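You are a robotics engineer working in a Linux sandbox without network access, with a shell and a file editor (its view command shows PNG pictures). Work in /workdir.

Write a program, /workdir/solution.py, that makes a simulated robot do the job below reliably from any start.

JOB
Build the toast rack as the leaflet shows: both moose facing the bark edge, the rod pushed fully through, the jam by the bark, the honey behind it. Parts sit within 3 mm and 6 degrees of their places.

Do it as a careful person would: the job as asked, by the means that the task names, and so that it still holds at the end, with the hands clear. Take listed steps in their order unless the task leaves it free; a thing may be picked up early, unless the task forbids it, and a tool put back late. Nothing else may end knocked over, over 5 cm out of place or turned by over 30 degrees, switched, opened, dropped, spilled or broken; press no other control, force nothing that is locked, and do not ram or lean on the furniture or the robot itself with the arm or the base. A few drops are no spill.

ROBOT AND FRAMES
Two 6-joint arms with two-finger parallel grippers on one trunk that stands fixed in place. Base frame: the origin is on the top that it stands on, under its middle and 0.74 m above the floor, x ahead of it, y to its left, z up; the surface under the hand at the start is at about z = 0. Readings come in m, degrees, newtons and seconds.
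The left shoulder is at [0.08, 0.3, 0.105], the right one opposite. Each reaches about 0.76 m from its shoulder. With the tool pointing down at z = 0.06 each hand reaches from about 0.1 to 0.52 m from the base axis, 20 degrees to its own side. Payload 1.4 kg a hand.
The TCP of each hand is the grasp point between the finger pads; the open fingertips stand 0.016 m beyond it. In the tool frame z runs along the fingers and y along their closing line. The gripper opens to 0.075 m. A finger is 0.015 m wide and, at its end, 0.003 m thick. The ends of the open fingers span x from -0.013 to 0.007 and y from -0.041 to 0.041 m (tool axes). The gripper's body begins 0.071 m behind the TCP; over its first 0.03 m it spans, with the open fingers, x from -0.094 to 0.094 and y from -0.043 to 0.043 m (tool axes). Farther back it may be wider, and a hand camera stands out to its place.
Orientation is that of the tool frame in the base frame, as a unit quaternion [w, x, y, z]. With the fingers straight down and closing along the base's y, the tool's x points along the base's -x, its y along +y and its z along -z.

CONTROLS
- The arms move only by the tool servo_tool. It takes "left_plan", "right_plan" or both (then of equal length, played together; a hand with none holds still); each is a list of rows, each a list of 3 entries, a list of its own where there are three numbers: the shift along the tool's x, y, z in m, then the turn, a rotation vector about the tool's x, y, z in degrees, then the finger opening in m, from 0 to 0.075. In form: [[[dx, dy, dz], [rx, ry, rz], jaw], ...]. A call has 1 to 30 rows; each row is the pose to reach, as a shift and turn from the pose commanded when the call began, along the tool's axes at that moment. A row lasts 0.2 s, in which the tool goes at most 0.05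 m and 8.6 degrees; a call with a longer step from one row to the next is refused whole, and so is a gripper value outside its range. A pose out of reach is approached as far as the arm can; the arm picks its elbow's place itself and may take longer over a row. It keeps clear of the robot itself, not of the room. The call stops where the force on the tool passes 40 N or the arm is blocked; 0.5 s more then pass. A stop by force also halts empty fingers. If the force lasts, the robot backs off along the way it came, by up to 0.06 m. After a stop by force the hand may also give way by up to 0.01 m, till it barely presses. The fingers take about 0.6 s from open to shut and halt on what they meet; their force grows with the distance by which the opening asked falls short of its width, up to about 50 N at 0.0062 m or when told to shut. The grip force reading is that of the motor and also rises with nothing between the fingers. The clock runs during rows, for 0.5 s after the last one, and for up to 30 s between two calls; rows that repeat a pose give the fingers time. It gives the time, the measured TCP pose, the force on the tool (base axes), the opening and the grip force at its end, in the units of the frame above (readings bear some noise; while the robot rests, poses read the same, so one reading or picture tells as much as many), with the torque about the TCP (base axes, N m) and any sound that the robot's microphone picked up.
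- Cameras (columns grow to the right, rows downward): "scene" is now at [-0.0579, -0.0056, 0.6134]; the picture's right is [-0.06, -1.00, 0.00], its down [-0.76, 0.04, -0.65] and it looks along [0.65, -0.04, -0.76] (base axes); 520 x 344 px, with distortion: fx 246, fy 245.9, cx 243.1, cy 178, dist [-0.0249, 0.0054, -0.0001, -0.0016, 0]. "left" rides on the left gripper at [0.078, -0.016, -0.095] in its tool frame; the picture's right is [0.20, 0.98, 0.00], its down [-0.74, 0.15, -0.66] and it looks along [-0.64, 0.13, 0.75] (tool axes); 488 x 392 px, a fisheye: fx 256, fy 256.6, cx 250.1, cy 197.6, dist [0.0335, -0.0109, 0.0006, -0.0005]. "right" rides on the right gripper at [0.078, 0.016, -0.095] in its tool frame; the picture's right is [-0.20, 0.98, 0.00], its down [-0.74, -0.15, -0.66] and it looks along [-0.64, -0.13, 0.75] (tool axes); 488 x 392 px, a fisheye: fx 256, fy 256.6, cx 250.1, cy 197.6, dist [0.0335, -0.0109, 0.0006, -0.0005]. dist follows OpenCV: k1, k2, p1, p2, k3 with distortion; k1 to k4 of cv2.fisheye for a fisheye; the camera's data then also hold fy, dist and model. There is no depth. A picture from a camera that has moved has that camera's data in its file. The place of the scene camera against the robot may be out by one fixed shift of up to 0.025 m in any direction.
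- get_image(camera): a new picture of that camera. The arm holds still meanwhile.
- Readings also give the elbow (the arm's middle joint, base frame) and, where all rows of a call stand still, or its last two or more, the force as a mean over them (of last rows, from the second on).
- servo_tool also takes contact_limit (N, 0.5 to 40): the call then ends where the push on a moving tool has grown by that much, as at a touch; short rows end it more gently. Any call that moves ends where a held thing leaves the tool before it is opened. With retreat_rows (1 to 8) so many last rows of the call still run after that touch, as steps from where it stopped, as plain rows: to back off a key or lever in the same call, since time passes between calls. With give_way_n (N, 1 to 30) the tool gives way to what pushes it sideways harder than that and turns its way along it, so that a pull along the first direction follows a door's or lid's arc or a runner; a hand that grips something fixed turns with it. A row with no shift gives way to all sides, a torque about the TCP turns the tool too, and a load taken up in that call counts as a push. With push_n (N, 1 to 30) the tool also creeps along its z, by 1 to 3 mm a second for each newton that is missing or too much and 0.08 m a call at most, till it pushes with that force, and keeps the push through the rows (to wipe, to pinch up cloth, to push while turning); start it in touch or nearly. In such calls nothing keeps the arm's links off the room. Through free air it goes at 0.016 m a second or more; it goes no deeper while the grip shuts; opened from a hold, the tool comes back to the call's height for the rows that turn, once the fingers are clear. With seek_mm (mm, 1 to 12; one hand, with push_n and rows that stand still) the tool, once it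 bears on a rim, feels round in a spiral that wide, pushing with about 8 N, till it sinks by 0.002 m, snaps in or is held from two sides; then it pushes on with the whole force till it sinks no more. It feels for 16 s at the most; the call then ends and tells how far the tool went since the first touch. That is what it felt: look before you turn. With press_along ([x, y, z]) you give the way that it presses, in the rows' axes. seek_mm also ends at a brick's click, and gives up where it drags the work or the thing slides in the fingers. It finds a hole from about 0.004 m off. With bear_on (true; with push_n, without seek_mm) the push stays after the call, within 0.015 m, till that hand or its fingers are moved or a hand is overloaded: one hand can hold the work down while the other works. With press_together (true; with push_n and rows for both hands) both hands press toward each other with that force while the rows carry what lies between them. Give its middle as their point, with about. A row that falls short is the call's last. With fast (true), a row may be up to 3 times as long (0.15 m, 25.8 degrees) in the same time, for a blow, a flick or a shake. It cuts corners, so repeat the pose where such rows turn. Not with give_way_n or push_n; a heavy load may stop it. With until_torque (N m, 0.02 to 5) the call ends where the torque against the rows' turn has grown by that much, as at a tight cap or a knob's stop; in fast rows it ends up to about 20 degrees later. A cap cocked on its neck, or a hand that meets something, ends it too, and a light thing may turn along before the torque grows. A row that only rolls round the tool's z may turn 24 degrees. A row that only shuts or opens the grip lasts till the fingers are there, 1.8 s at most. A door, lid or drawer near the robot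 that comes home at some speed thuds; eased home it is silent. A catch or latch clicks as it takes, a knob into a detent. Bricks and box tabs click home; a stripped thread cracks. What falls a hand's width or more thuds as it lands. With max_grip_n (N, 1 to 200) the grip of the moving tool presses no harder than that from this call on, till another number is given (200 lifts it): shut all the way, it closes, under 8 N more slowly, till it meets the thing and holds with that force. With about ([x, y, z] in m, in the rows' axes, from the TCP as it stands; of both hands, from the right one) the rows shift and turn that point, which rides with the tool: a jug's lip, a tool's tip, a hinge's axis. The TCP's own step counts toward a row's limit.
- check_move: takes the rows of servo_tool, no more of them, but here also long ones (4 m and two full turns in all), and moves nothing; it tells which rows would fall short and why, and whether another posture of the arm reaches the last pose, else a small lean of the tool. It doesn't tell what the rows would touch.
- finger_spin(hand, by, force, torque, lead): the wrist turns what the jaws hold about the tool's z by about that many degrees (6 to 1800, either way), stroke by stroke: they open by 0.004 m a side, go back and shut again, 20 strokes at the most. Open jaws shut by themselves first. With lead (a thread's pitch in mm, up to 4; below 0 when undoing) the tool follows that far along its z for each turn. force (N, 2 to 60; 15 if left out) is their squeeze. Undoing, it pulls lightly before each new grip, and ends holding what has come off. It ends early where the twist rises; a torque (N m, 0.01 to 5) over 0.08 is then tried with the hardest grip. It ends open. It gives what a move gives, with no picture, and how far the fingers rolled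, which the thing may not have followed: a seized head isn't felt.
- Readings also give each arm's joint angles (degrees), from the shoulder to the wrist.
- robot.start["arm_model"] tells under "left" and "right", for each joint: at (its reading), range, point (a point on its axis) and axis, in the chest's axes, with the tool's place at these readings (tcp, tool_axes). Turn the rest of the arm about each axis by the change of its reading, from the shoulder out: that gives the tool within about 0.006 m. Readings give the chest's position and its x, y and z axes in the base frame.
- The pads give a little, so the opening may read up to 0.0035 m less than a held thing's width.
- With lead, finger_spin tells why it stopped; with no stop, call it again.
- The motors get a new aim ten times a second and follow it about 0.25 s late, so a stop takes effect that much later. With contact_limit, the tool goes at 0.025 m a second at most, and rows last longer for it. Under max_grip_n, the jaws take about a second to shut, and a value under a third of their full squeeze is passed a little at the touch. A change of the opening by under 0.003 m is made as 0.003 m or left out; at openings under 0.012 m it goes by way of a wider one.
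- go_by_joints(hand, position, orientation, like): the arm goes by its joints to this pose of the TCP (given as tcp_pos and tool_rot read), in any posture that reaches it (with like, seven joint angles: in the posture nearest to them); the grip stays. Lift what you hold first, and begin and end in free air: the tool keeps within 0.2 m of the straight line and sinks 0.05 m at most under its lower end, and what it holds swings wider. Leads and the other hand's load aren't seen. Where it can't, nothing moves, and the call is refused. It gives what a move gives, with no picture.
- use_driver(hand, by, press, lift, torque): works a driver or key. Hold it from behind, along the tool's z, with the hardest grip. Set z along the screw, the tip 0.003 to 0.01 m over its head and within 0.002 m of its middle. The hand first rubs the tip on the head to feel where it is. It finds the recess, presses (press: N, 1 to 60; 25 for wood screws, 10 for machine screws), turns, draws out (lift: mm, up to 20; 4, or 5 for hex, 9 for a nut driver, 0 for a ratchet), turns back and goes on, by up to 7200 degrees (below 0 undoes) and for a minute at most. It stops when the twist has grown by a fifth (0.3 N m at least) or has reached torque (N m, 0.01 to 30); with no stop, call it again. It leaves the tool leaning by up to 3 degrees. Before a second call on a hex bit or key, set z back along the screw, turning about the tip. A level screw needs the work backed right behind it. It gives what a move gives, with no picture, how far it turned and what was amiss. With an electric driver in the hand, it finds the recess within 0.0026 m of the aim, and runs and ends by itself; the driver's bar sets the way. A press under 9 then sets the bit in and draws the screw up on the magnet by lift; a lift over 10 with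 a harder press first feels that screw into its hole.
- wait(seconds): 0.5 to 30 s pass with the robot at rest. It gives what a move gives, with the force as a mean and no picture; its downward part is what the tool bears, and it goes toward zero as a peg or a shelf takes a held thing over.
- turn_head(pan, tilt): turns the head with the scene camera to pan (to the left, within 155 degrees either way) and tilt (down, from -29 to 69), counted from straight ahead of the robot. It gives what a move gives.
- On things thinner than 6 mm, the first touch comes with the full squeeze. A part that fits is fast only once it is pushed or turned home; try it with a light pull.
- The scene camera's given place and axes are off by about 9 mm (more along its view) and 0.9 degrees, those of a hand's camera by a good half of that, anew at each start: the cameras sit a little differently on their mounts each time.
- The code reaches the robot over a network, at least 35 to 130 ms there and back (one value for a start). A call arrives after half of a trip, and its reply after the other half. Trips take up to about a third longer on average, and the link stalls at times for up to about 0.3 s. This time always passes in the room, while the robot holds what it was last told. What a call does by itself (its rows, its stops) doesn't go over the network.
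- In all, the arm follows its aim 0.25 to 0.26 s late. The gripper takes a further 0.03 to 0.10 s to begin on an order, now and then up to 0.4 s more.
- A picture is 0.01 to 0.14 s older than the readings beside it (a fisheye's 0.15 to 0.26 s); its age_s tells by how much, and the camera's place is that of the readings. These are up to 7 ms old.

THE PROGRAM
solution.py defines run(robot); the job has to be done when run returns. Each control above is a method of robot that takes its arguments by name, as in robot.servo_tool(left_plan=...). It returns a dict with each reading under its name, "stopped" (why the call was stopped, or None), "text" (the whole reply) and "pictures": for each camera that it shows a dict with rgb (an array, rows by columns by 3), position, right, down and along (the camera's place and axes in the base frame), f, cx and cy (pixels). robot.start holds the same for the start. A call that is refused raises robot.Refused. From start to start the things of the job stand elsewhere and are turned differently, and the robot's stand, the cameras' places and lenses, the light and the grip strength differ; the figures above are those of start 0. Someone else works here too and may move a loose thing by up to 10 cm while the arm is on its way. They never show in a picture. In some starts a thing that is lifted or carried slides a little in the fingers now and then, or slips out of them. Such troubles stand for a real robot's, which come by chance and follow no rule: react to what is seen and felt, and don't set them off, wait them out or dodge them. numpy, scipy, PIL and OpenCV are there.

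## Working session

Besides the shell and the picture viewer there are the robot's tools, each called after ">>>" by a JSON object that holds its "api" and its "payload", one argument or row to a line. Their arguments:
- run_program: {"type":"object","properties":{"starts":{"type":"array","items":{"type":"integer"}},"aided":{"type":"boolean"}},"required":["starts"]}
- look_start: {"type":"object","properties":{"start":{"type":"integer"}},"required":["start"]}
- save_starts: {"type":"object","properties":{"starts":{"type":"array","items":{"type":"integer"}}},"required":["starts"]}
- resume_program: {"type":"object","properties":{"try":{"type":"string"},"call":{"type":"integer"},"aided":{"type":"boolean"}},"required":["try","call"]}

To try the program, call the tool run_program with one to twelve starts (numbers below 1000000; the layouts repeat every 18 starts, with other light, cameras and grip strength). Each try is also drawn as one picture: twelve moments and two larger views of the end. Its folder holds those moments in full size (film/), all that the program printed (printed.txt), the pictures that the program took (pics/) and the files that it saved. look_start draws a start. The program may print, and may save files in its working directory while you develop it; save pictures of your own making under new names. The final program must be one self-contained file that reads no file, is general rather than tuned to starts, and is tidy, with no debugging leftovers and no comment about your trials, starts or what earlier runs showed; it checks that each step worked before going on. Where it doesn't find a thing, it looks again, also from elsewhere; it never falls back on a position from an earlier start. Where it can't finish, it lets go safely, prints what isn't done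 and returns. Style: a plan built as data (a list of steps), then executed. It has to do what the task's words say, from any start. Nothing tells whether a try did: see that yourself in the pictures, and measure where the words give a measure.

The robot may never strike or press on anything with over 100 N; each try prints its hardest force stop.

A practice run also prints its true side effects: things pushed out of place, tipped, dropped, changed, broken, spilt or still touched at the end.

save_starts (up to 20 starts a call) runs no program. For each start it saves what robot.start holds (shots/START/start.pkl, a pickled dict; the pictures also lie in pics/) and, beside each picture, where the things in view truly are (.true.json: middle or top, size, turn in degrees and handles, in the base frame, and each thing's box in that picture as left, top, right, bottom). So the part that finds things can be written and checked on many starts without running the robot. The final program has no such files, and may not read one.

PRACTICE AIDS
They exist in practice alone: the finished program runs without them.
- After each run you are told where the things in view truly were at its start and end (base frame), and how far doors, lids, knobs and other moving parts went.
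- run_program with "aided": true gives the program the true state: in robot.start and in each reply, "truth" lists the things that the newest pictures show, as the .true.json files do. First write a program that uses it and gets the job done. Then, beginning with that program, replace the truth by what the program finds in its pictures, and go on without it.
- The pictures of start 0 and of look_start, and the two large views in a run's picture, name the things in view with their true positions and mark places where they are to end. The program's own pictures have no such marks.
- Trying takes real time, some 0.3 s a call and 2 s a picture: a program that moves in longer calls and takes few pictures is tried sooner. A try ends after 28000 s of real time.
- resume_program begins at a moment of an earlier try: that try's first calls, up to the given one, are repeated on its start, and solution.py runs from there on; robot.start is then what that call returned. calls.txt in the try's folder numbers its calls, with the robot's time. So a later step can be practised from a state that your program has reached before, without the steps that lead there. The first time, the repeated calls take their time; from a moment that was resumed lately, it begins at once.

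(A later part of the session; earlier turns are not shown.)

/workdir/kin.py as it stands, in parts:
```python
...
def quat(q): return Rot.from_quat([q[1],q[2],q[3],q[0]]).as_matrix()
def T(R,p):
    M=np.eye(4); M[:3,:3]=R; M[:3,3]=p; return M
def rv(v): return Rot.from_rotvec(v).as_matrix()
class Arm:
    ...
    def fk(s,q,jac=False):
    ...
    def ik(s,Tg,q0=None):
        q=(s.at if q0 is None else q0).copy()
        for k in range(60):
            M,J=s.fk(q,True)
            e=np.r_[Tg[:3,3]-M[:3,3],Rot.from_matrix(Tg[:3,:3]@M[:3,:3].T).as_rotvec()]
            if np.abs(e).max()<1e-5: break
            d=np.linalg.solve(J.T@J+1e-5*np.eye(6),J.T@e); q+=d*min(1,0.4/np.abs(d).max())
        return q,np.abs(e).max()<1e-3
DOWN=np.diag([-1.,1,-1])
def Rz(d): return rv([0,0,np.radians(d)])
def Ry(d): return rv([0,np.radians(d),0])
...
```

```bash
cd /workdir; cat > explib.py <<'E'
import pickle, time
CAM={'left':([0.078,-0.016,-0.095],[0.20,0.98,0.0],[-0.74,0.15,-0.66],[-0.64,0.13,0.75]),
     'right':([0.078,0.016,-0.095],[-0.20,0.98,0.0],[-0.74,-0.15,-0.66],[-0.64,-0.13,0.75])}
def camT(h):
    p,r,d,a=CAM[h]; R=np.array([r,d,a]).T; u,_,vt=np.linalg.svd(R); return T(u@vt,p)
class X:
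    def __init__(s,robot):
        s.r=robot; s.last=robot.start; s.log=[('start',robot.start)]
        s.arm={h:Arm(robot.start,h) for h in('left','right')}
        s.jaw={'left':0.075,'right':0.075}; s.cmd={h:s.pose(h) for h in s.arm}
    def pose(s,h): return T(quat(s.last[h+'_tool_rot']),s.last[h+'_tcp_pos'])
    def q(s,h): return np.radians(np.array(s.last[h+'_joint angles'])[[0,1,3,4,5,6]])
    def call(s,name,tag='',**k):
        t=time.time(); r=getattr(s.r,name)(**k)
        if 'left_tcp_pos' in r: s.last={**s.last,**r}
        s.log.append((name,tag,k,r)); return r
    def path(s,h,poses,**k):
        for i in range(0,len(poses),30):
            inv=np.linalg.inv(s.cmd[h]); rows=[]
            for P in poses[i:i+30]:
                D=inv@P; rows.append([D[:3,3].tolist(),np.degrees(Rot.from_matrix(D[:3,:3]).as_rotvec()).tolist(),s.jaw[h]])
            r=s.call('servo_tool',**{h+'_plan':rows},**k); s.cmd[h]=poses[i:i+30][-1]
            if r['stopped']: print('STOP',r['stopped']); s.cmd[h]=s.pose(h); break
        e=np.linalg.inv(s.cmd[h])@s.pose(h)
        print(h,'at',np.round(s.pose(h)[:3,3],4),'err',np.round((s.pose(h)[:3,3]-s.cmd[h][:3,3])*1000,1),np.round(np.degrees(Rot.from_matrix(e[:3,:3]).as_rotvec()),1),'q',np.round(np.degrees(s.q(h)),1),'F',s.last[h+'_ft_force'])
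        return r
    def line(s,h,G,step=0.04,ang=7,**k):
        P=s.cmd[h]; w=Rot.from_matrix(P[:3,:3].T@G[:3,:3]).as_rotvec(); d=G[:3,3]-P[:3,3]
        n=int(max(np.linalg.norm(d)/step,np.degrees(np.linalg.norm(w))/ang))+1
        return s.path(h,[T(P[:3,:3]@rv(w*i/n),P[:3,3]+d*i/n) for i in range(1,n+1)],**k)
    def ok(s,h,G):
        A=s.arm[h]; q,ok=A.ik(G,s.q(h)); return q,ok and np.all(q>A.rng[:,0]) and np.all(q<A.rng[:,1])
    def joint(s,h,G):
        A=s.arm[h]; q,ok=s.ok(h,G)
        if not ok: print('unreachable',np.round(G[:3,3],3),np.round(np.degrees(q))); return None
        q0,_=A.ik(s.cmd[h],s.q(h))
        for n in range(1,200):
            Ps=[A.fk(q0+(q-q0)*i/n) for i in range(n+1)]
            if all(np.linalg.norm(a[:3,3]-b[:3,3])<0.04 and np.degrees(Rot.from_matrix(a[:3,:3].T@b[:3,:3]).magnitude())<7.5 for a,b in zip(Ps,Ps[1:])): break
        return s.path(h,Ps[1:])
    def pic(s,c,tag=''):
        r=s.call('get_image',tag,camera=c); return r['pictures'][c]
    def save(s,name='log.pkl'): pickle.dump(s.log,open(name,'wb'))
def tool(p,yaw=0,tilt=0,az=None):
    """fingers lean by tilt toward azimuth az (default: yaw)"""
    az=yaw if az is None else az
    return T(Rz(az)@Ry(-tilt)@Rz(yaw-az)@DOWN,p)
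E
cat > e1.py <<'E'
def run(robot):
    x=X(robot)
    try:
        for h,sg in(('left',1),('right',-1)):
            p=x.pose(h)[:3,3]
            t=time.time()
            r=x.line(h,tool([p[0]-0.02,p[1],0.22],0,20))
            print(time.time()-t,r.keys(),list(r['pictures'].keys()) if r.get('pictures') else None); print(r['text'])
        r=x.call('get_image',camera='left'); print(r.keys()); print(r['text'])
        for h,sg in(('left',1),('right',-1)):
            for G in [tool([0.25,sg*0.3,0.22],0,20),tool([0.22,sg*0.3,0.15],0,5),tool([0.22,sg*0.25,0.10],0,35),tool([0.22,sg*0.33,0.10],0,35),tool([0.25,sg*0.28,0.21],-sg*45,20),
                      tool([0.30,sg*0.1,0.16],-sg*40,20),tool([0.33,sg*0.05,0.12],0,15,-sg*40),tool([0.33,sg*0.0,0.10],0,15,-sg*40),tool([0.33,sg*0.04,0.07],0,10,-sg*40),tool([0.25,sg*0.0,0.08],0,35),
                      tool([0.33,sg*0.05,0.10],-sg*90,15,-sg*40),tool([0.42,sg*0.08,0.17],-sg*10,60)]:
                if x.joint(h,G): x.pic(h)
            x.joint(h,tool([0.30,sg*0.1,0.2],-sg*40,25))
            x.joint(h,tool([0.25,sg*0.3,0.22],0,20))
    finally: x.save()
E
cat kin.py explib.py e1.py > solution.py
```

```text
(no output)
```

>>> {"api": "run_program", "payload": {
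  "starts": [0],
  "aided": true
}}

```text
start 0: the program ran to its end; ended at 56 s after 55 calls; force stops 0; side effects: none; picture: runs/003_start0/film.png
truly, at the start (base frame, m): slotted maple block middle [0.34, -0.002, 0.017], turned -85.0 degrees; moose end panel middle [0.346, 0.351, 0.065], turned -87.0 degrees; small fir divider middle [0.34, -0.219, 0.058], turned -86.0 degrees; medium fir divider middle [0.425, -0.214, 0.068], turned -86.0 degrees; tall fir divider middle [0.437, 0.24, 0.078], turned -87.0 degrees; medium fir divider middle [0.432, -0.33, 0.068], turned -86.0 degrees; small fir divider middle [0.347, -0.335, 0.058], turned -86.0 degrees; moose end panel middle [0.352, 0.236, 0.065], turned -87.0 degrees; brass tie rod middle [0.244, -0.284, 0.027], turned -86.0 degrees; mini jam jar middle [0.177, 0.186, 0.025], turned -101.0 degrees; mini honey jar middle [0.299, 0.381, 0.035], turned -130.0 degrees; moose parts board middle [0.344, 0.293, 0.013], turned -87.0 degrees; fir parts board middle [0.339, -0.278, 0.014], turned -86.0 degrees; leaflet middle [0.597, 0.001, 0.133], turned -91.0 degrees; cracker pack middle [0.28, -0.637, 0.011], turned -88.0 degrees; marshmallow pack middle [0.18, -0.653, 0.012], turned -94.0 degrees
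truly, at the end (base frame, m): slotted maple block middle [0.34, -0.002, 0.017], turned -85.0 degrees; moose end panel middle [0.346, 0.351, 0.065], turned -87.0 degrees; small fir divider middle [0.34, -0.219, 0.058], turned -86.0 degrees; medium fir divider middle [0.425, -0.214, 0.068], turned -86.0 degrees; tall fir divider middle [0.437, 0.24, 0.078], turned -87.0 degrees; medium fir divider middle [0.432, -0.33, 0.068], turned -86.0 degrees; small fir divider middle [0.347, -0.335, 0.058], turned -86.0 degrees; moose end panel middle [0.352, 0.236, 0.065], turned -87.0 degrees; brass tie rod middle [0.244, -0.284, 0.027], turned -86.0 degrees; mini jam jar middle [0.177, 0.186, 0.025], turned -101.0 degrees; mini honey jar middle [0.299, 0.381, 0.035], turned -130.0 degrees; fir parts board middle [0.339, -0.278, 0.014], turned -86.0 degrees; moose parts board middle [0.344, 0.293, 0.013], turned -87.0 degrees; leaflet middle [0.597, 0.001, 0.133], turned -91.0 degrees
 46.6] F [2.1, -3.7, 0.6]
left at [ 0.251  -0.0661  0.0783] err [  1.  -66.1  -1.7] [0.1 1.  0.3] q [ 69.8  23.1  88.7  55.1 121.6  65.8] F [1.0, -2.2, 0.7]
left at [ 0.3309 -0.0172  0.0971] err [  0.9 -67.2  -2.9] [ 0.5  0.2 -0.4] q [ 54.4  26.9  77.6  61.3  93.4 -35.6] F [1.9, -3.5, 0.6]
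left at [0.4217 0.0126 0.1656] err [  1.7 -67.4  -4.4] [0.1 1.  0.1] q [ 47.6   7.  104.5  15.6 121.5  21.5] F [1.3, -1.4, 0.8]
left at [0.3033 0.0345 0.1996] err [  3.3 -65.5  -0.4] [ 0.3  0.7 -0.5] q [47.9  8.6 79.  68.3 92.9  7.6] F [-1.1, 1.8, -1.7]
left at [0.253  0.2324 0.2195] err [  3.  -67.6  -0.5] [0.1 0.5 0.1] q [ 20.6 -18.   97.1  82.5  96.6  19.4] F [1.0, -0.1, -0.1]
right at [ 0.2515 -0.299   0.2204] err [1.5 1.  0.4] [-0.  -0.1 -0.1] q [  0.3 -21.5  99.3  82.   90.    0.2] F [0.5, -0.3, 1.4]
right at [ 0.2201 -0.2995  0.1513] err [0.1 0.5 1.3] [-0.1 -0.   0.1] q [ 1.000e-01 -1.900e+01  1.137e+02  8.030e+01  9.000e+01  2.000e-01] F [0.1, 0.4, 0.2]
right at [ 0.2196 -0.248   0.1003] err [-0.4  2.   0.3] [-0.3  0.1 -0. ] q [ 27.  -47.6 141.9  53.8 104.8  22.7] F [0.1, 0.8, 0.7]
right at [ 0.2208 -0.2623  0.099 ] err [ 0.8 67.7 -1. ] [0.2 1.  0.3] q [ 20.1 -48.3 142.1  53.8 101.3  17.2] F [0.7, 0.0, -0.6]
right at [ 0.253  -0.2139  0.209 ] err [ 3.  66.1 -1. ] [-0.4  0.5  0.6] q [ 22.2 -17.2  99.2  80.1  82.2 -21.1] F [-1.3, -0.3, -2.1]
right at [ 0.3013 -0.0351  0.1573] err [ 1.3 64.9 -2.7] [-0.5  0.7 -0. ] q [47.8 11.1 84.7 65.  92.   7.2] F [-2.1, -1.5, -0.2]
right at [0.3312 0.0161 0.1184] err [ 1.2 66.1 -1.6] [ 0.2  0.7 -0.2] q [45.5 25.7 74.4 65.7 91.1 45.2] F [-1.9, -1.7, -1.6]
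right at [0.3307 0.0657 0.0986] err [ 0.7 65.7 -1.4] [ 0.1  0.9 -0. ] q [49.9 35.  64.7 66.2 91.8 49.6] F [-1.9, -2.0, -0.3]
right at [0.3312 0.0258 0.0672] err [ 1.2 65.8 -2.8] [0.3 0.8 0.5] q [46.2 32.7 75.1 63.  90.6 46.5] F [2.5, 2.0, 0.1]
right at [0.2505 0.0656 0.0781] err [ 0.5 65.6 -1.9] [-0.1  0.9 -0.2] q [ 69.9  22.9  89.   55.  121.7  66. ] F [1.1, 3.6, 0.5]
right at [0.3305 0.0162 0.0983] err [ 0.5 66.2 -1.7] [-0.7  0.   0.3] q [ 54.3  26.8  77.5  61.6  93.2 -35.9] F [1.7, 1.8, 0.5]
right at [ 0.4215 -0.0134  0.1653] err [ 1.5 66.6 -4.7] [-0.2  1.   0.1] q [ 47.4   6.7 104.7  15.6 121.2  21.5] F [1.8, 1.6, 0.8]
right at [ 0.3033 -0.0346  0.1982] err [ 3.3 65.4 -1.8] [-0.5  0.6  0.4] q [47.9  8.4 79.5 67.9 92.7  7.5] F [-0.9, -0.7, -1.3]
right at [ 0.2526 -0.2334  0.2199] err [ 2.6 66.6 -0.1] [-0.2  0.8 -0.2] q [ 20.3 -17.8  96.9  82.8  96.3  19. ] F [-1.2, 0.8, -0.6]
```

```bash
cd /workdir; ls runs/003_start0 runs/003_start0/pics | head -80; head -c 6000 runs/003_start0/printed.txt; cat runs/003_start0/calls.txt | cut -c1-200 | head -20
```

```text
runs/003_start0:
calls.txt
film
film.png
log.pkl
pics
printed.txt
solution.py

runs/003_start0/pics:
000_left.json
000_left.png
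000_right.json
000_right.png
000_scene.json
000_scene.png
003_left.json
003_left.png
005_left.json
005_left.png
008_left.json
008_left.png
010_left.json
010_left.png
012_left.json
012_left.png
014_left.json
014_left.png
017_left.json
017_left.png
019_left.json
019_left.png
021_left.json
021_left.png
023_left.json
023_left.png
026_left.json
026_left.png
028_left.json
028_left.png
031_left.json
031_left.png
036_right.json
036_right.png
038_right.json
038_right.png
040_right.json
040_right.png
042_right.json
042_right.png
045_right.json
045_right.png
047_right.json
047_right.png
049_right.json
049_right.png
052_right.json
052_right.png
054_right.json
054_right.png
056_right.json
056_right.png
059_right.json
059_right.png
061_right.json
061_right.png
left at [0.3799 0.2981 0.2194] err [ 1.1  0.  -0.6] [ 0.1  0.3 -0.1] q [ 0.3  5.6 76.6 78.1 90.   0.3] F [-1.5, 0.1, -1.3]
0.5729093551635742 dict_keys(['stopped', 'text', 'time', 'left_tcp_pos', 'left_tool_rot', 'left_ft_force', 'left_torque', 'left_finger_gap', 'left_finger_force', 'left_joint angles', 'left_elbow', 'right_tcp_pos', 'right_tool_rot', 'right_ft_force', 'right_torque', 'right_finger_gap', 'right_finger_force', 'right_joint angles', 'right_elbow', "left joints allow a turn about the tool's z of", 'chest position', 'chest axes', 'head pan, tilt', 'truth', 'pictures']) None
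time: 1.2
left_tcp_pos: [0.3799, 0.2981, 0.2194]
left_tool_rot: [0.171, -0.001, 0.985, -0.001]
left_ft_force: [-1.5, 0.1, -1.3]
left_torque: [-0.03, -0.02, 0.01]
left_finger_gap: 0.0751
left_finger_force: 0.2
left_joint angles: [0.3, 5.6, 0.0, 76.6, 78.1, 90.0, 0.3]
left_elbow: [0.1059, 0.3, 0.3682]
right_tcp_pos: [0.3975, -0.2982, 0.1311]
right_tool_rot: [-0.001, 0.002, 1.0, 0.001]
right_ft_force: [-0.4, 0.2, 0.4]
right_torque: [0.0, 0.0, -0.02]
right_finger_gap: 0.0751
right_finger_force: 0.0
right_joint angles: [0.2, 24.9, 0.0, 72.8, 82.4, 89.9, 0.4]
right_elbow: [0.1911, -0.3, 0.3449]
left joints allow a turn about the tool's z of: [120.0, -120.0]
chest position: [0.0002, -0.0002, 0.1049]
chest axes: [[1.0, 0.0, 0.0], [0.0, 1.0, 0.0], [0.0, 0.0, 1.0]]
head pan, tilt: [-3.2, 49.3]
right at [ 0.3778 -0.2977  0.2192] err [ 0.3  0.5 -0.8] [-0.1  0.1  0.1] q [ 0.4  4.9 77.5 77.7 90.1  0.5] F [2.3, 0.0, 1.5]
0.4712831974029541 dict_keys(['stopped', 'text', 'time', 'left_tcp_pos', 'left_tool_rot', 'left_ft_force', 'left_torque', 'left_finger_gap', 'left_finger_force', 'left_joint angles', 'left_elbow', 'right_tcp_pos', 'right_tool_rot', 'right_ft_force', 'right_torque', 'right_finger_gap', 'right_finger_force', 'right_joint angles', 'right_elbow', "right joints allow a turn about the tool's z of", 'chest position', 'chest axes', 'head pan, tilt', 'truth', 'pictures']) None
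time: 2.4
left_tcp_pos: [0.3799, 0.2979, 0.2196]
left_tool_rot: [0.172, 0.0, 0.985, -0.001]
left_ft_force: [-0.9, 0.1, -0.6]
left_torque: [-0.02, 0.0, 0.02]
left_finger_gap: 0.0751
left_finger_force: 0.1
left_joint angles: [0.3, 5.5, 0.0, 76.6, 78.1, 90.0, 0.3]
left_elbow: [0.105, 0.3001, 0.368]
right_tcp_pos: [0.3778, -0.2977, 0.2192]
right_tool_rot: [0.173, 0.001, 0.985, 0.001]
right_ft_force: [2.3, 0.0, 1.5]
right_torque: [0.02, 0.02, -0.03]
right_finger_gap: 0.0751
right_finger_force: 0.1
right_joint angles: [0.4, 4.9, 0.0, 77.5, 77.7, 90.1, 0.5]
right_elbow: [0.1019, -0.3001, 0.3679]
right joints allow a turn about the tool's z of: [120.0, -120.0]
chest position: [0.0002, -0.0002, 0.1049]
chest axes: [[1.0, 0.0, 0.0], [0.0, 1.0, 0.0], [0.0, 0.0, 1.0]]
head pan, tilt: [-3.2, 49.3]
dict_keys(['stopped', 'text', 'taken', 'truth', 'pictures'])
taken
left at [0.2513 0.2986 0.22  ] err [ 1.3 -1.4  0. ] [0.1 0.2 0.1] q [  0.3 -21.3  99.3  82.2  90.    0.2] F [-0.1, 0.2, 0.6]
left at [0.2202 0.2995 0.1507] err [ 0.2 -0.5  0.7] [-0.2 -0.3  0.1] q [  0.4 -19.3 114.   80.1  90.3   0.2] F [0.0, 1.1, 0.1]
left at [0.2197 0.2493 0.1008] err [-0.3 -0.7  0.8] [0.3 0.2 0. ] q [ 26.2 -47.8 141.8  53.9 104.3  22. ] F [0.0, -0.3, 0.3]
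left at [0.2208 0.262  0.1001] err [  0.8 -68.    0.1] [-0.   0.8  0. ] q [ 20.2 -48.5 142.1  53.9 101.2  16.9] F [-0.8, -0.2, 1.2]
left at [0.2515 0.2131 0.2086] err [  1.5 -66.9  -1.4] [ 0.3  0.6 -0.2] q [ 22.7 -17.4  99.4  80.1  82.5 -21. ] F [-0.4, 1.3, -1.3]
left at [0.3015 0.0337 0.1586] err [  1.5 -66.3  -1.4] [0.8 0.7 0.2] q [47.7 11.4 84.1 65.3 91.8  7.1] F [-0.3, 1.3, 0.6]
left at [ 0.3323 -0.0165  0.118 ] err [  2.3 -66.5  -2. ] [-0.3  0.6  0.3] q [45.5 25.9 74.  65.7 91.1 45. ] F [-2.7, 1.5, -1.3]
left at [ 0.3296 -0.0671  0.0978] err [ -0.4 -67.1  -2.2] [-0.1  0.8 -0.1] q [50.2 34.9 65.  65.9 92.1 50. ] F [2.3, -2.6, 0.3]
left at [ 0.3296 -0.0265  0.0671] err [ -0.4 -66.5  -2.9] [-0.1  0.5 -0.3] q [46.4 32.2 75.8 62.4 90.8 46.6] F [2.1, -3.7, 0.6]
left at [ 0.251  -0.0661  0.0783] err [  1.  -66.1  -1.7] [0.1 1.  0.3] q [ 69.8  23.1  88.7  55.1 121.6  65.8] F [1.0, -2.2, 0.7]
left at [ 0.3309 -0.0172  0.0971] err [  0.9 -67.2  -2.9] [ 0.5  0.2 -0.4] q [ 54.4  26.9  77.6  61.3  93.4 -35.6] F [1.9, -3.5, 0.6]
left at [0.4217 0.0126 0.1656] err [  1.7 -67.4  -4.4] [0.1 1.  0.1] q [ 47.6   7.  104.5  15.6 121.5  21.5] F [1.3, -1.4, 0.8]
left at [0.3033 0.0345 0.1996] err [  3.3 -65.5  -0.4] [ 0.3  0.7 -0.5] q [47.9  8.6 79.  68.3 92.9  7.6] F [-1.1, 1.8, -1.7]
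left at [0.253  0.2324 0.2195] err [  3.  -67.6  -0.5] [0.1 0.5 0.1] q [ 20.6 -18.   97.1  82.5  96.6  19.4] F [1.0, -0.1, -0.1]
right at [ 0.2515 -0.299   0.2204] err [1.5 1.  0.4] [-0.  -0.1 -0.1] q [  0.3 -21.5  99.3  82.   90.    0.2] F [0.5, -0.3, 1.4]
right at [ 0.2201 -0.2995  0.1513] err [0.1 0.5 1.3] [-0.1 -0.   0.1] q [ 1.000e-01 -1.900e+01  1.137e+02  8.030e+01  9.000e+01  2.000e-01] F [0.1, 0.4, 0.2]
right at [ 0.2196 -0.248   0.1003] err [-0.4  2.   0.3] [-0.3  0.1 -0. ] q [ 27.  -47.6 141.9  53.8 104.8  22.7] F [0.1, 0.8, 0.7]
right at [ 0.2208 -0.2623  0.099 ] err [ 0.8 67.7 -1. ] [0.2 1.  0.3] q [ 20.1 -48.3 142.1  53.8 101.3  17.2] F [0.7, 0.0, -0.6]
right at [ 0.253  -0.2139  0.209 ] err [ 3.  66.1 -1. ] [-0.4  0.5  0.6] q [ 22.2 -17.2  99.2  80.1  82.2 -21.1] F [-1.3, -0.3, -2.1]
right at [ 0.3013 -0.0351  0.1573] err [ 1.3 64.9 -2.7] [-0.5  0.7 -0. ] q [47.8 11.1 84.7 65.  92.   7.2] F [-2.1, -1.5, -0.2]
right at [0.3312 0.0161 0.1184] err [ 1.2 66.1 -1.6] [ 0.2  0.7 -0.2] q [45.5 25.7 74.4 65.7 91.1 45.2] F [-1.9, -1.7, -1.6]
right at [0.3307 0.0657 0.0986] err [ 0.7 65.7 -1.4] [ 0.1  0.9 -0. ] q [49.9 35.  64.7 66.2 91.8 49.6] F [-1.9, -2.0, -0.3]
right at [0.3312 0.0258 0.0672] err [ 1.2 65.8 -2.8] [0.3 0.8 0.5] q [46.2 32.7 75.1 63.  90.6 46.5] F [2.5, 2.0, 0.1]
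right at [0.2505 0.0656 0.0781] err [ 0.5 65.6 -1.9] [-0.1  0.9 -0.2] q [ 69.9  22.9  89.   55.  121.7  66. ] F [1.1, 3.6, 0.5]
right at [0.3305 0.0162 0.0983] err [ 0.5 66.2 1 1.2 s servo_tool
2 2.4 s servo_tool
3 2.6 s get_image
4 4.0 s servo_tool
5 4.1 s get_image
6 5.3 s servo_tool
7 5.4 s get_image
8 7.0 s servo_tool
9 7.2 s get_image
10 8.0 s servo_tool
11 8.1 s get_image
12 10.1 s servo_tool
13 10.2 s get_image
14 12.1 s servo_tool
15 12.2 s get_image
16 14.1 s servo_tool
17 14.2 s get_image
18 15.4 s servo_tool
19 15.5 s get_image
20 16.5 s servo_tool
```

View /workdir/runs/003_start0/film.png

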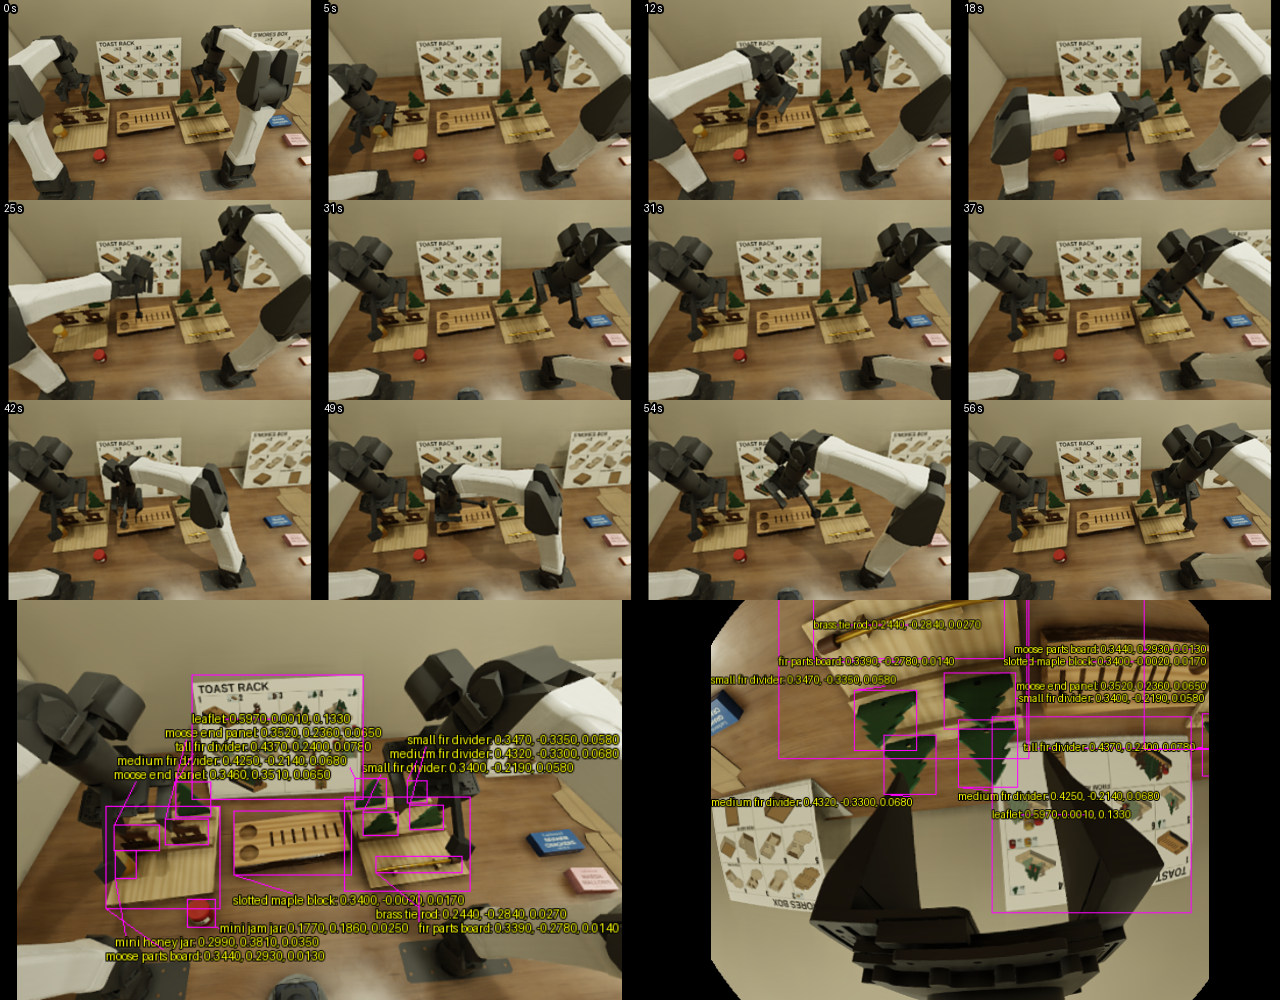

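```bash
cd /workdir; python3 - <<'E'
import pickle,cv2,numpy as np
L=pickle.load(open('runs/003_start0/log.pkl','rb'))
for i,e in enumerate(L):
    if i in(8,10): print(i,e[0],len(e[2].get('left_plan',[])),e[3]['text'][:900]); print({k:v for k,v in e[3].items() if k not in('truth','text','pictures') and 'right' not in k})
ims={'left':[],'right':[]}
for i,e in enumerate(L):
    if e[0]=='get_image':
        c=e[2]['camera']; im=e[3]['pictures'][c]['rgb'][:,:,::-1].copy(); im=np.ascontiguousarray(im[::-1,::-1]); cv2.putText(im,str(i),(5,25),0,0.8,(0,255,255),2); ims[c].append(im)
for c in ims:
    a=ims[c][-12:]
    cv2.imwrite(f'v/{c}.png',np.vstack([np.hstack(a[r*4:r*4+4]) for r in range(3)]))
E
```

```text
8 servo_tool 5 time: 7.0
left_tcp_pos: [0.2197, 0.2493, 0.1008]
left_tool_rot: [0.299, 0.001, 0.954, -0.002]
left_ft_force: [0.0, -0.3, 0.3]
left_torque: [0.03, 0.05, -0.03]
left_finger_gap: 0.0751
left_finger_force: 0.0
left_joint angles: [26.2, -47.8, 0.0, 141.8, 53.9, 104.3, 22.0]
left_elbow: [-0.0979, 0.3782, 0.2821]
right_tcp_pos: [0.3773, -0.2976, 0.2193]
right_tool_rot: [0.174, 0.0, 0.985, 0.0]
right_ft_force: [0.3, -0.2, 0.9]
right_torque: [-0.01, -0.01, -0.03]
right_finger_gap: 0.0751
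right_finger_force: 0.0
right_joint angles: [0.5, 4.7, 0.0, 77.7, 77.6, 90.1, 0.5]
right_elbow: [0.1019, -0.3001, 0.3679]
left joints allow a turn about the tool's z of: [0.0, -90.0]
chest position: [0.0002, -0.0002, 0.1049]
chest axes: [[1.0, 0.0, 0.0], [0.0, 1.0, 0.0], [0.0, 0.0, 1.0]]
head pan, tilt: [-3.2, 49.3]
{'stopped': None, 'time': 7.0, 'left_tcp_pos': [0.2197, 0.2493, 0.1008], 'left_tool_rot': [0.299, 0.001, 0.954, -0.002], 'left_ft_force': [0.0, -0.3, 0.3], 'left_torque': [0.03, 0.05, -0.03], 'left_finger_gap': 0.0751, 'left_finger_force': 0.0, 'left_joint angles': [26.2, -47.8, 0.0, 141.8, 53.9, 104.3, 22.0], 'left_elbow': [-0.0979, 0.3782, 0.2821], "left joints allow a turn about the tool's z of": [0.0, -90.0], 'chest position': [0.0002, -0.0002, 0.1049], 'chest axes': [[1.0, 0.0, 0.0], [0.0, 1.0, 0.0], [0.0, 0.0, 1.0]], 'head pan, tilt': [-3.2, 49.3]}
10 servo_tool 3 time: 8.0
left_tcp_pos: [0.2208, 0.262, 0.1001]
left_tool_rot: [0.294, 0.0, 0.956, 0.0]
left_ft_force: [-0.8, -0.2, 1.2]
left_torque: [0.01, -0.01, 0.04]
left_finger_gap: 0.0751
left_finger_force: 0.1
left_joint angles: [20.2, -48.5, 0.0, 142.1, 53.9, 101.2, 16.9]
left_elbow: [-0.107, 0.3609, 0.2801]
left hand out of reach, approached as far as the arm can: row 1 (row 1: the arm would meet the robot's body; short by 0.015 m and 1.0 degrees)
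right_tcp_pos: [0.3773, -0.2976, 0.2193]
right_tool_rot: [0.174, 0.001, 0.985, 0.0]
right_ft_force: [0.4, 0.3, 0.6]
right_torque: [-0.01, 0.01, 0.0]
right_finger_gap: 0.0751
right_finger_force: 0.0
right_joint angles: [0.5, 4.7, 0.0, 77.7, 77.6, 90.1, 0.5]
right_elbow: [0.1019, -0.3001, 0.3679]
left joints allow a turn about the tool's z of: [0.0, -90.0]
chest position: [0.0002, -0.0002, 0.1049]
chest axes: [[1.0, 0.0, 0.0], [0.0, 1.0, 0.0], [0.0, 0.0
{'stopped': None, 'time': 8.0, 'left_tcp_pos': [0.2208, 0.262, 0.1001], 'left_tool_rot': [0.294, 0.0, 0.956, 0.0], 'left_ft_force': [-0.8, -0.2, 1.2], 'left_torque': [0.01, -0.01, 0.04], 'left_finger_gap': 0.0751, 'left_finger_force': 0.1, 'left_joint angles': [20.2, -48.5, 0.0, 142.1, 53.9, 101.2, 16.9], 'left_elbow': [-0.107, 0.3609, 0.2801], 'left hand out of reach, approached as far as the arm can': "row 1 (row 1: the arm would meet the robot's body; short by 0.015 m and 1.0 degrees)", "left joints allow a turn about the tool's z of": [0.0, -90.0], 'chest position': [0.0002, -0.0002, 0.1049], 'chest axes': [[1.0, 0.0, 0.0], [0.0, 1.0, 0.0], [0.0, 0.0, 1.0]], 'head pan, tilt': [-3.2, 49.3]}
```

View /workdir/v/left.png

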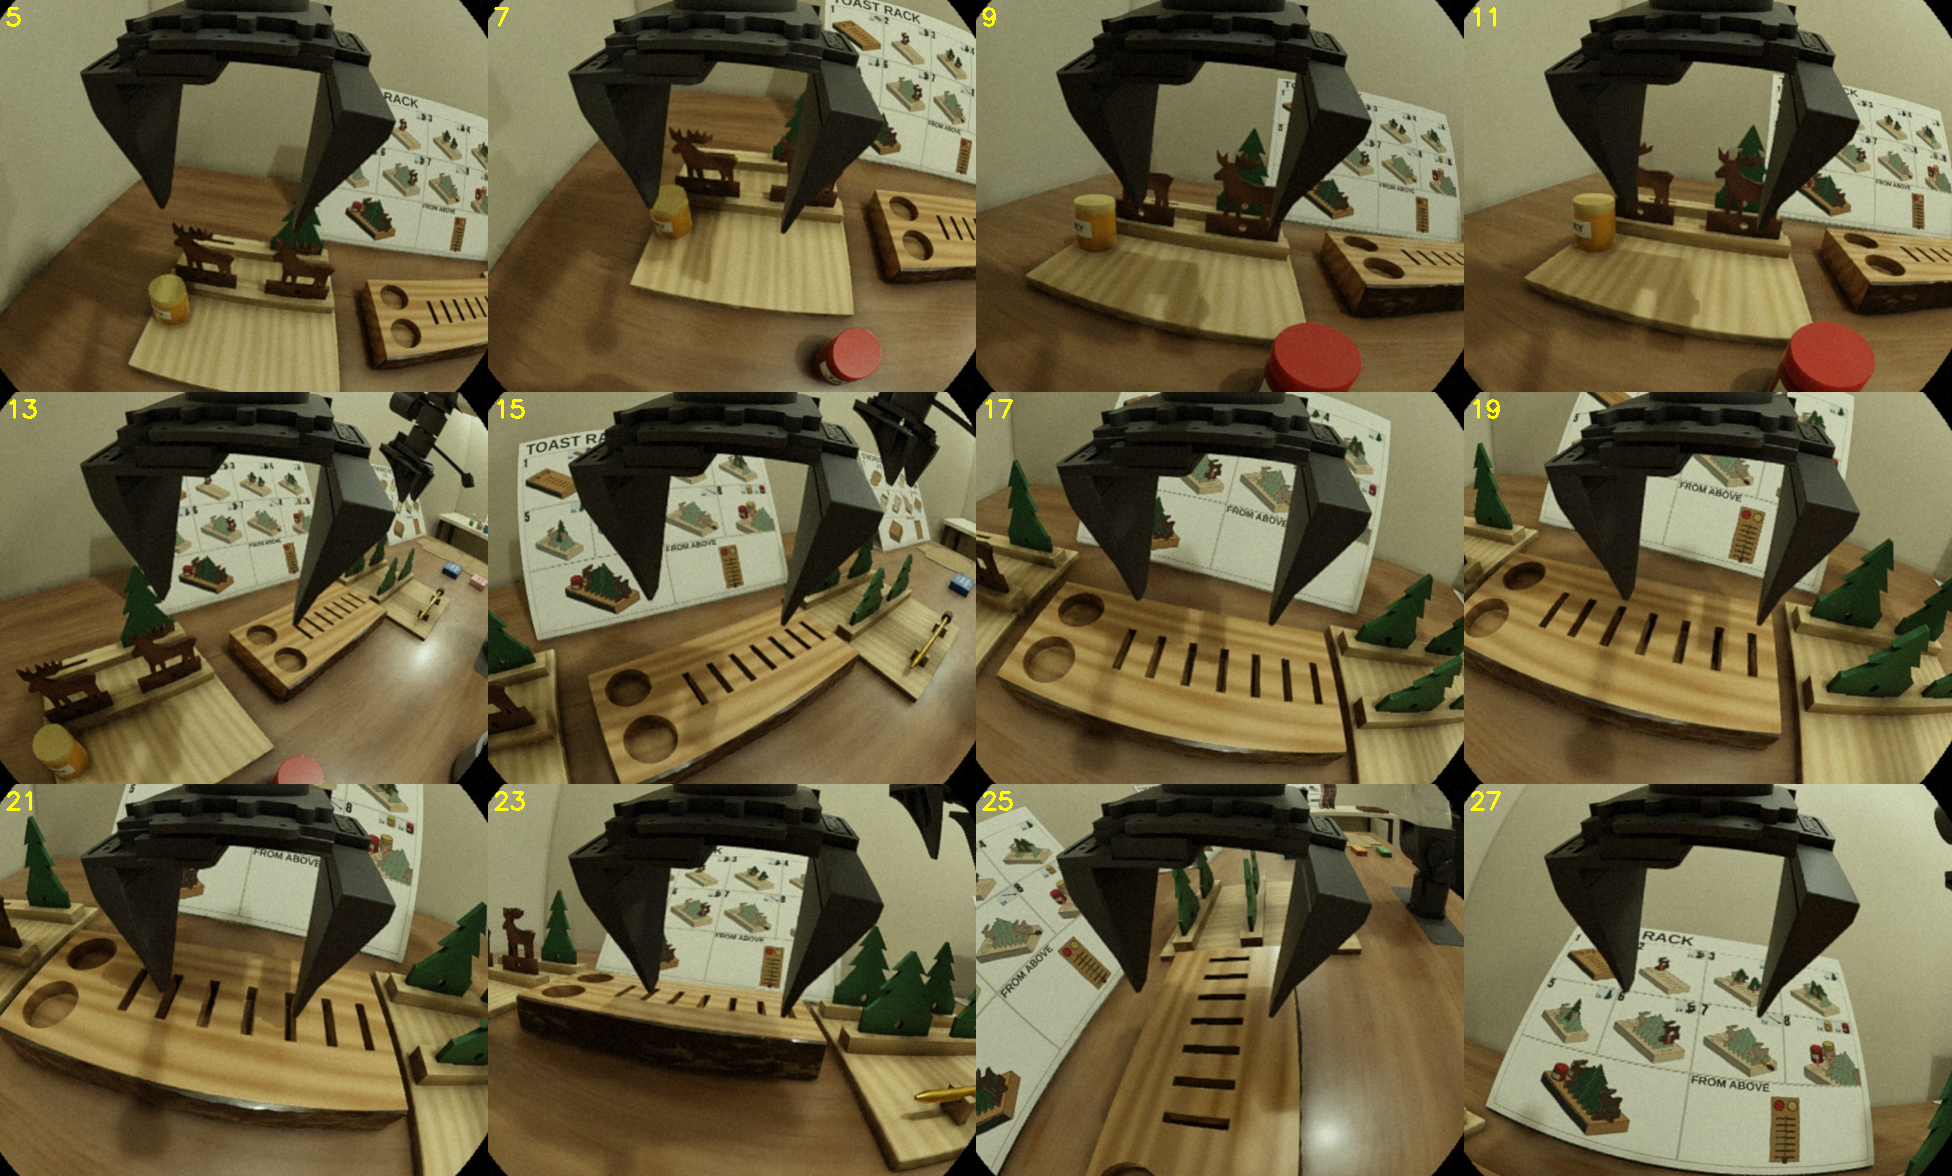

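View /workdir/v/right.png

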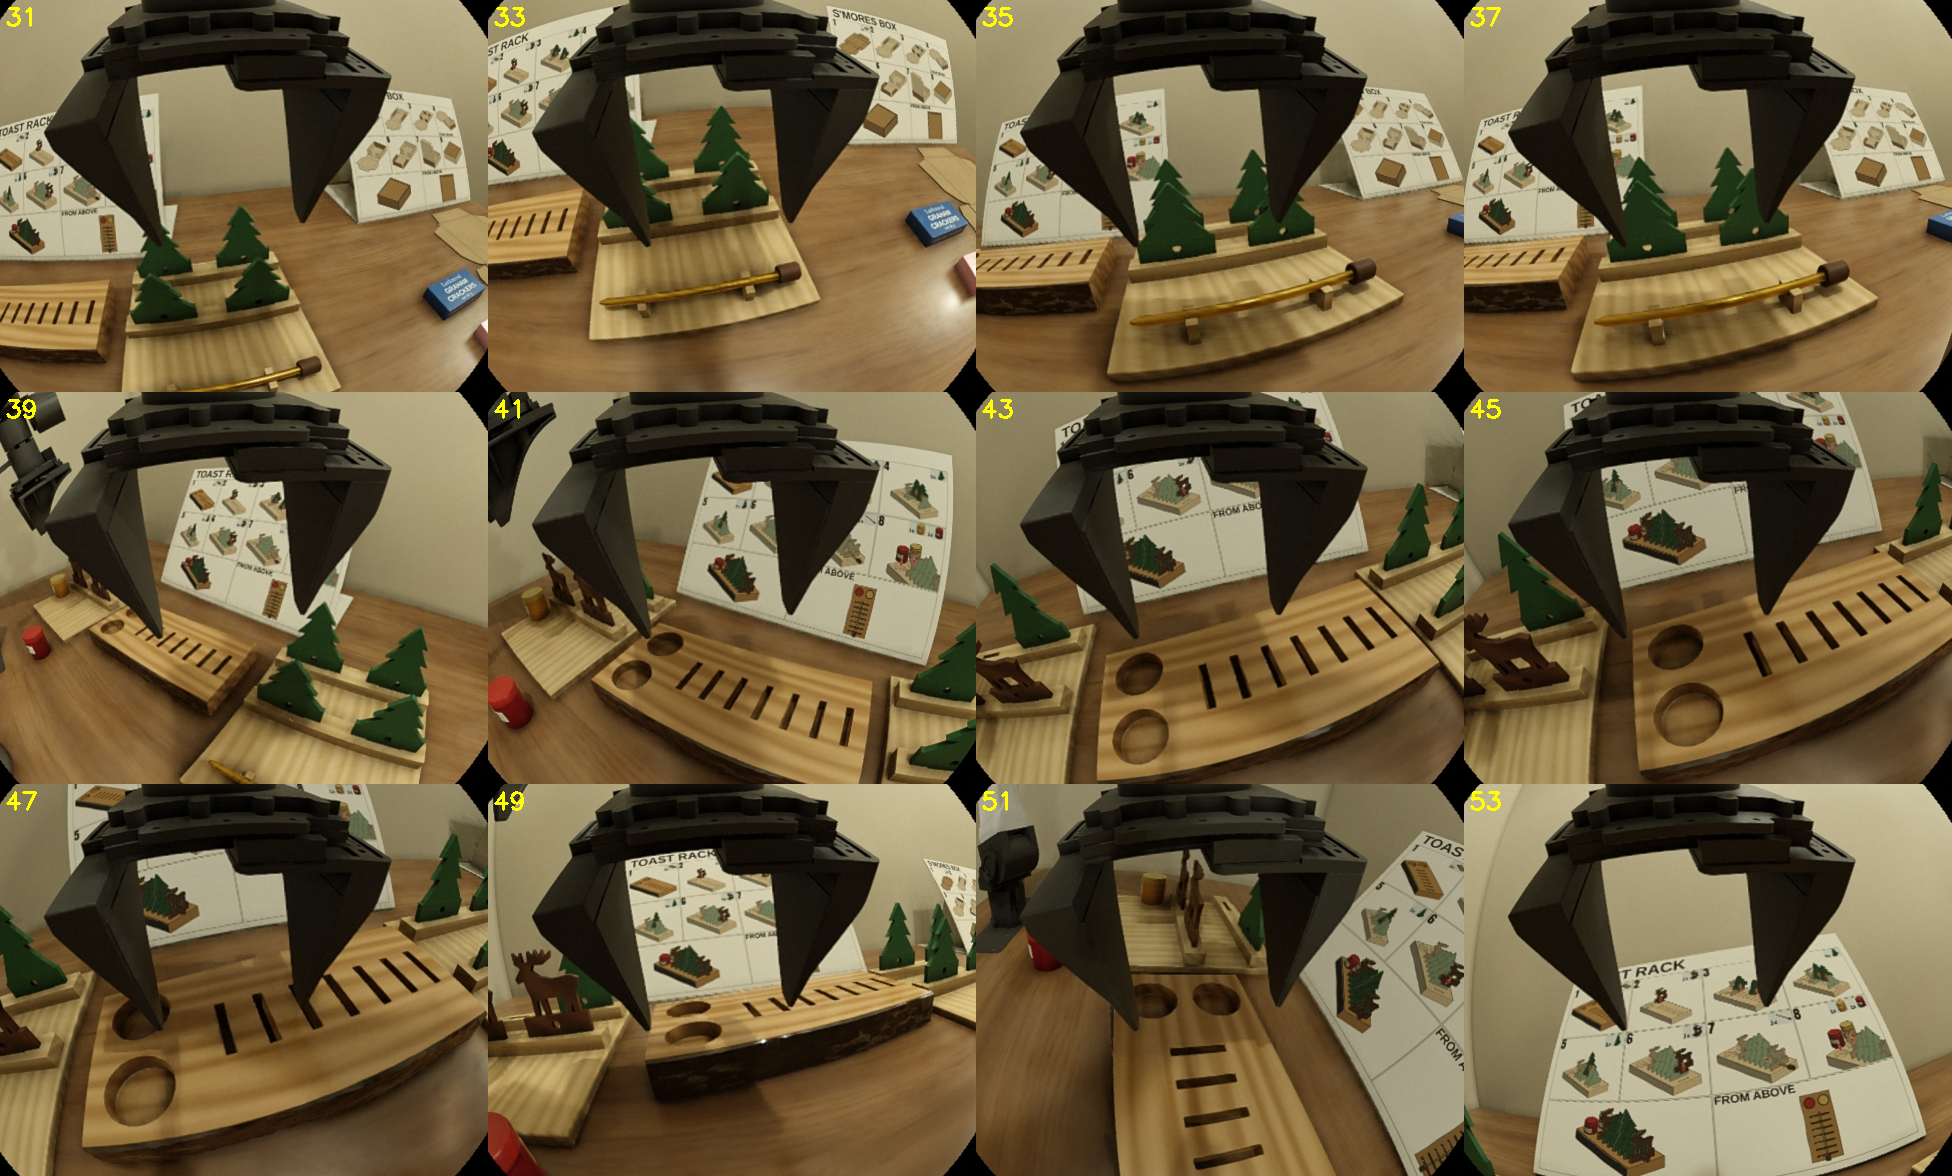

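```bash
cd /workdir; cat > vis.py <<'E'
import numpy as np, cv2, pickle
from kin import *
np.set_printoptions(precision=4,suppress=True,linewidth=200)
def campose(p):
    R=np.array([p['right'],p['down'],p['along']]).T; u,_,vt=np.linalg.svd(R); return T(u@vt,p['position'])
def tf(M,X): return X@M[:3,:3].T+M[:3,3]
inv=np.linalg.inv
def proj(p,X):
    r=np.hypot(X[...,0],X[...,1])+1e-12; th=np.arctan2(r,X[...,2]); k=p['dist']; t=th*th
    s=th*(1+t*(k[0]+t*(k[1]+t*(k[2]+t*k[3]))))/r
    return np.stack([p['f']*s*X[...,0]+p['cx'],p['fy']*s*X[...,1]+p['cy']],-1)
def rays(p,uv):
    uv=np.asarray(uv,float); x=(uv[...,0]-p['cx'])/p['f']; y=(uv[...,1]-p['cy'])/p['fy']; d=np.hypot(x,y)+1e-12; th=d.copy(); k=p['dist']
    for _ in range(6):
        t=th*th; th=d/(1+t*(k[0]+t*(k[1]+t*(k[2]+t*k[3]))))
    return np.stack([np.sin(th)*x/d,np.sin(th)*y/d,np.cos(th)],-1)
def rect(p,M,xs,ys,img=None):
    """M: plane frame -> camera"""
    X=np.stack(np.meshgrid(xs,ys)+[np.zeros((len(ys),len(xs)))] if isinstance(np.meshgrid(xs,ys),list) else (*np.meshgrid(xs,ys),np.zeros((len(ys),len(xs)))),-1)
    uv=proj(p,tf(M,X)).astype(np.float32)
    return cv2.remap(p['rgb'] if img is None else img,uv[...,0],uv[...,1],cv2.INTER_CUBIC)
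def pics(path):
    L=pickle.load(open(path,'rb')); out={}; last=L[0][1]
    for i,e in enumerate(L[1:],1):
        if 'left_tcp_pos' in e[3]: last=e[3]
        if e[0]=='get_image':
            c=e[2]['camera']; p=dict(e[3]['pictures'][c]); p['hand']=c; p['read']=last; p['truth']=e[3].get('truth'); p['tag']=e[1]; out[i]=p
    return out,L
E
python3 - <<'E'
from vis import *
P,L=pics('runs/003_start0/log.pkl')
B=T(Rz(-85),[0.34,-0.002,0.034])
o=[]
for i in [15,17,19,21,25,41,43,45,47,51]:
    p=P[i]; im=rect(p,inv(campose(p))@B,np.arange(-0.17,0.17,0.0006),np.arange(0.09,-0.09,-0.0006))[:,:,::-1].copy()
    cv2.rectangle(im,(int((0.17-0.1325)/0.0006),int((0.09-0.061)/0.0006)),(int((0.17+0.1325)/0.0006),int((0.09+0.061)/0.0006)),(255,0,0),1)
    cv2.putText(im,str(i),(5,25),0,0.8,(0,255,255),2); o.append(im)
o+= [o[0]*0]*2
cv2.imwrite('v/a.png',np.vstack([np.hstack(o[r*3:r*3+3]) for r in range(4)]))
E
```

```text
(no output)
```

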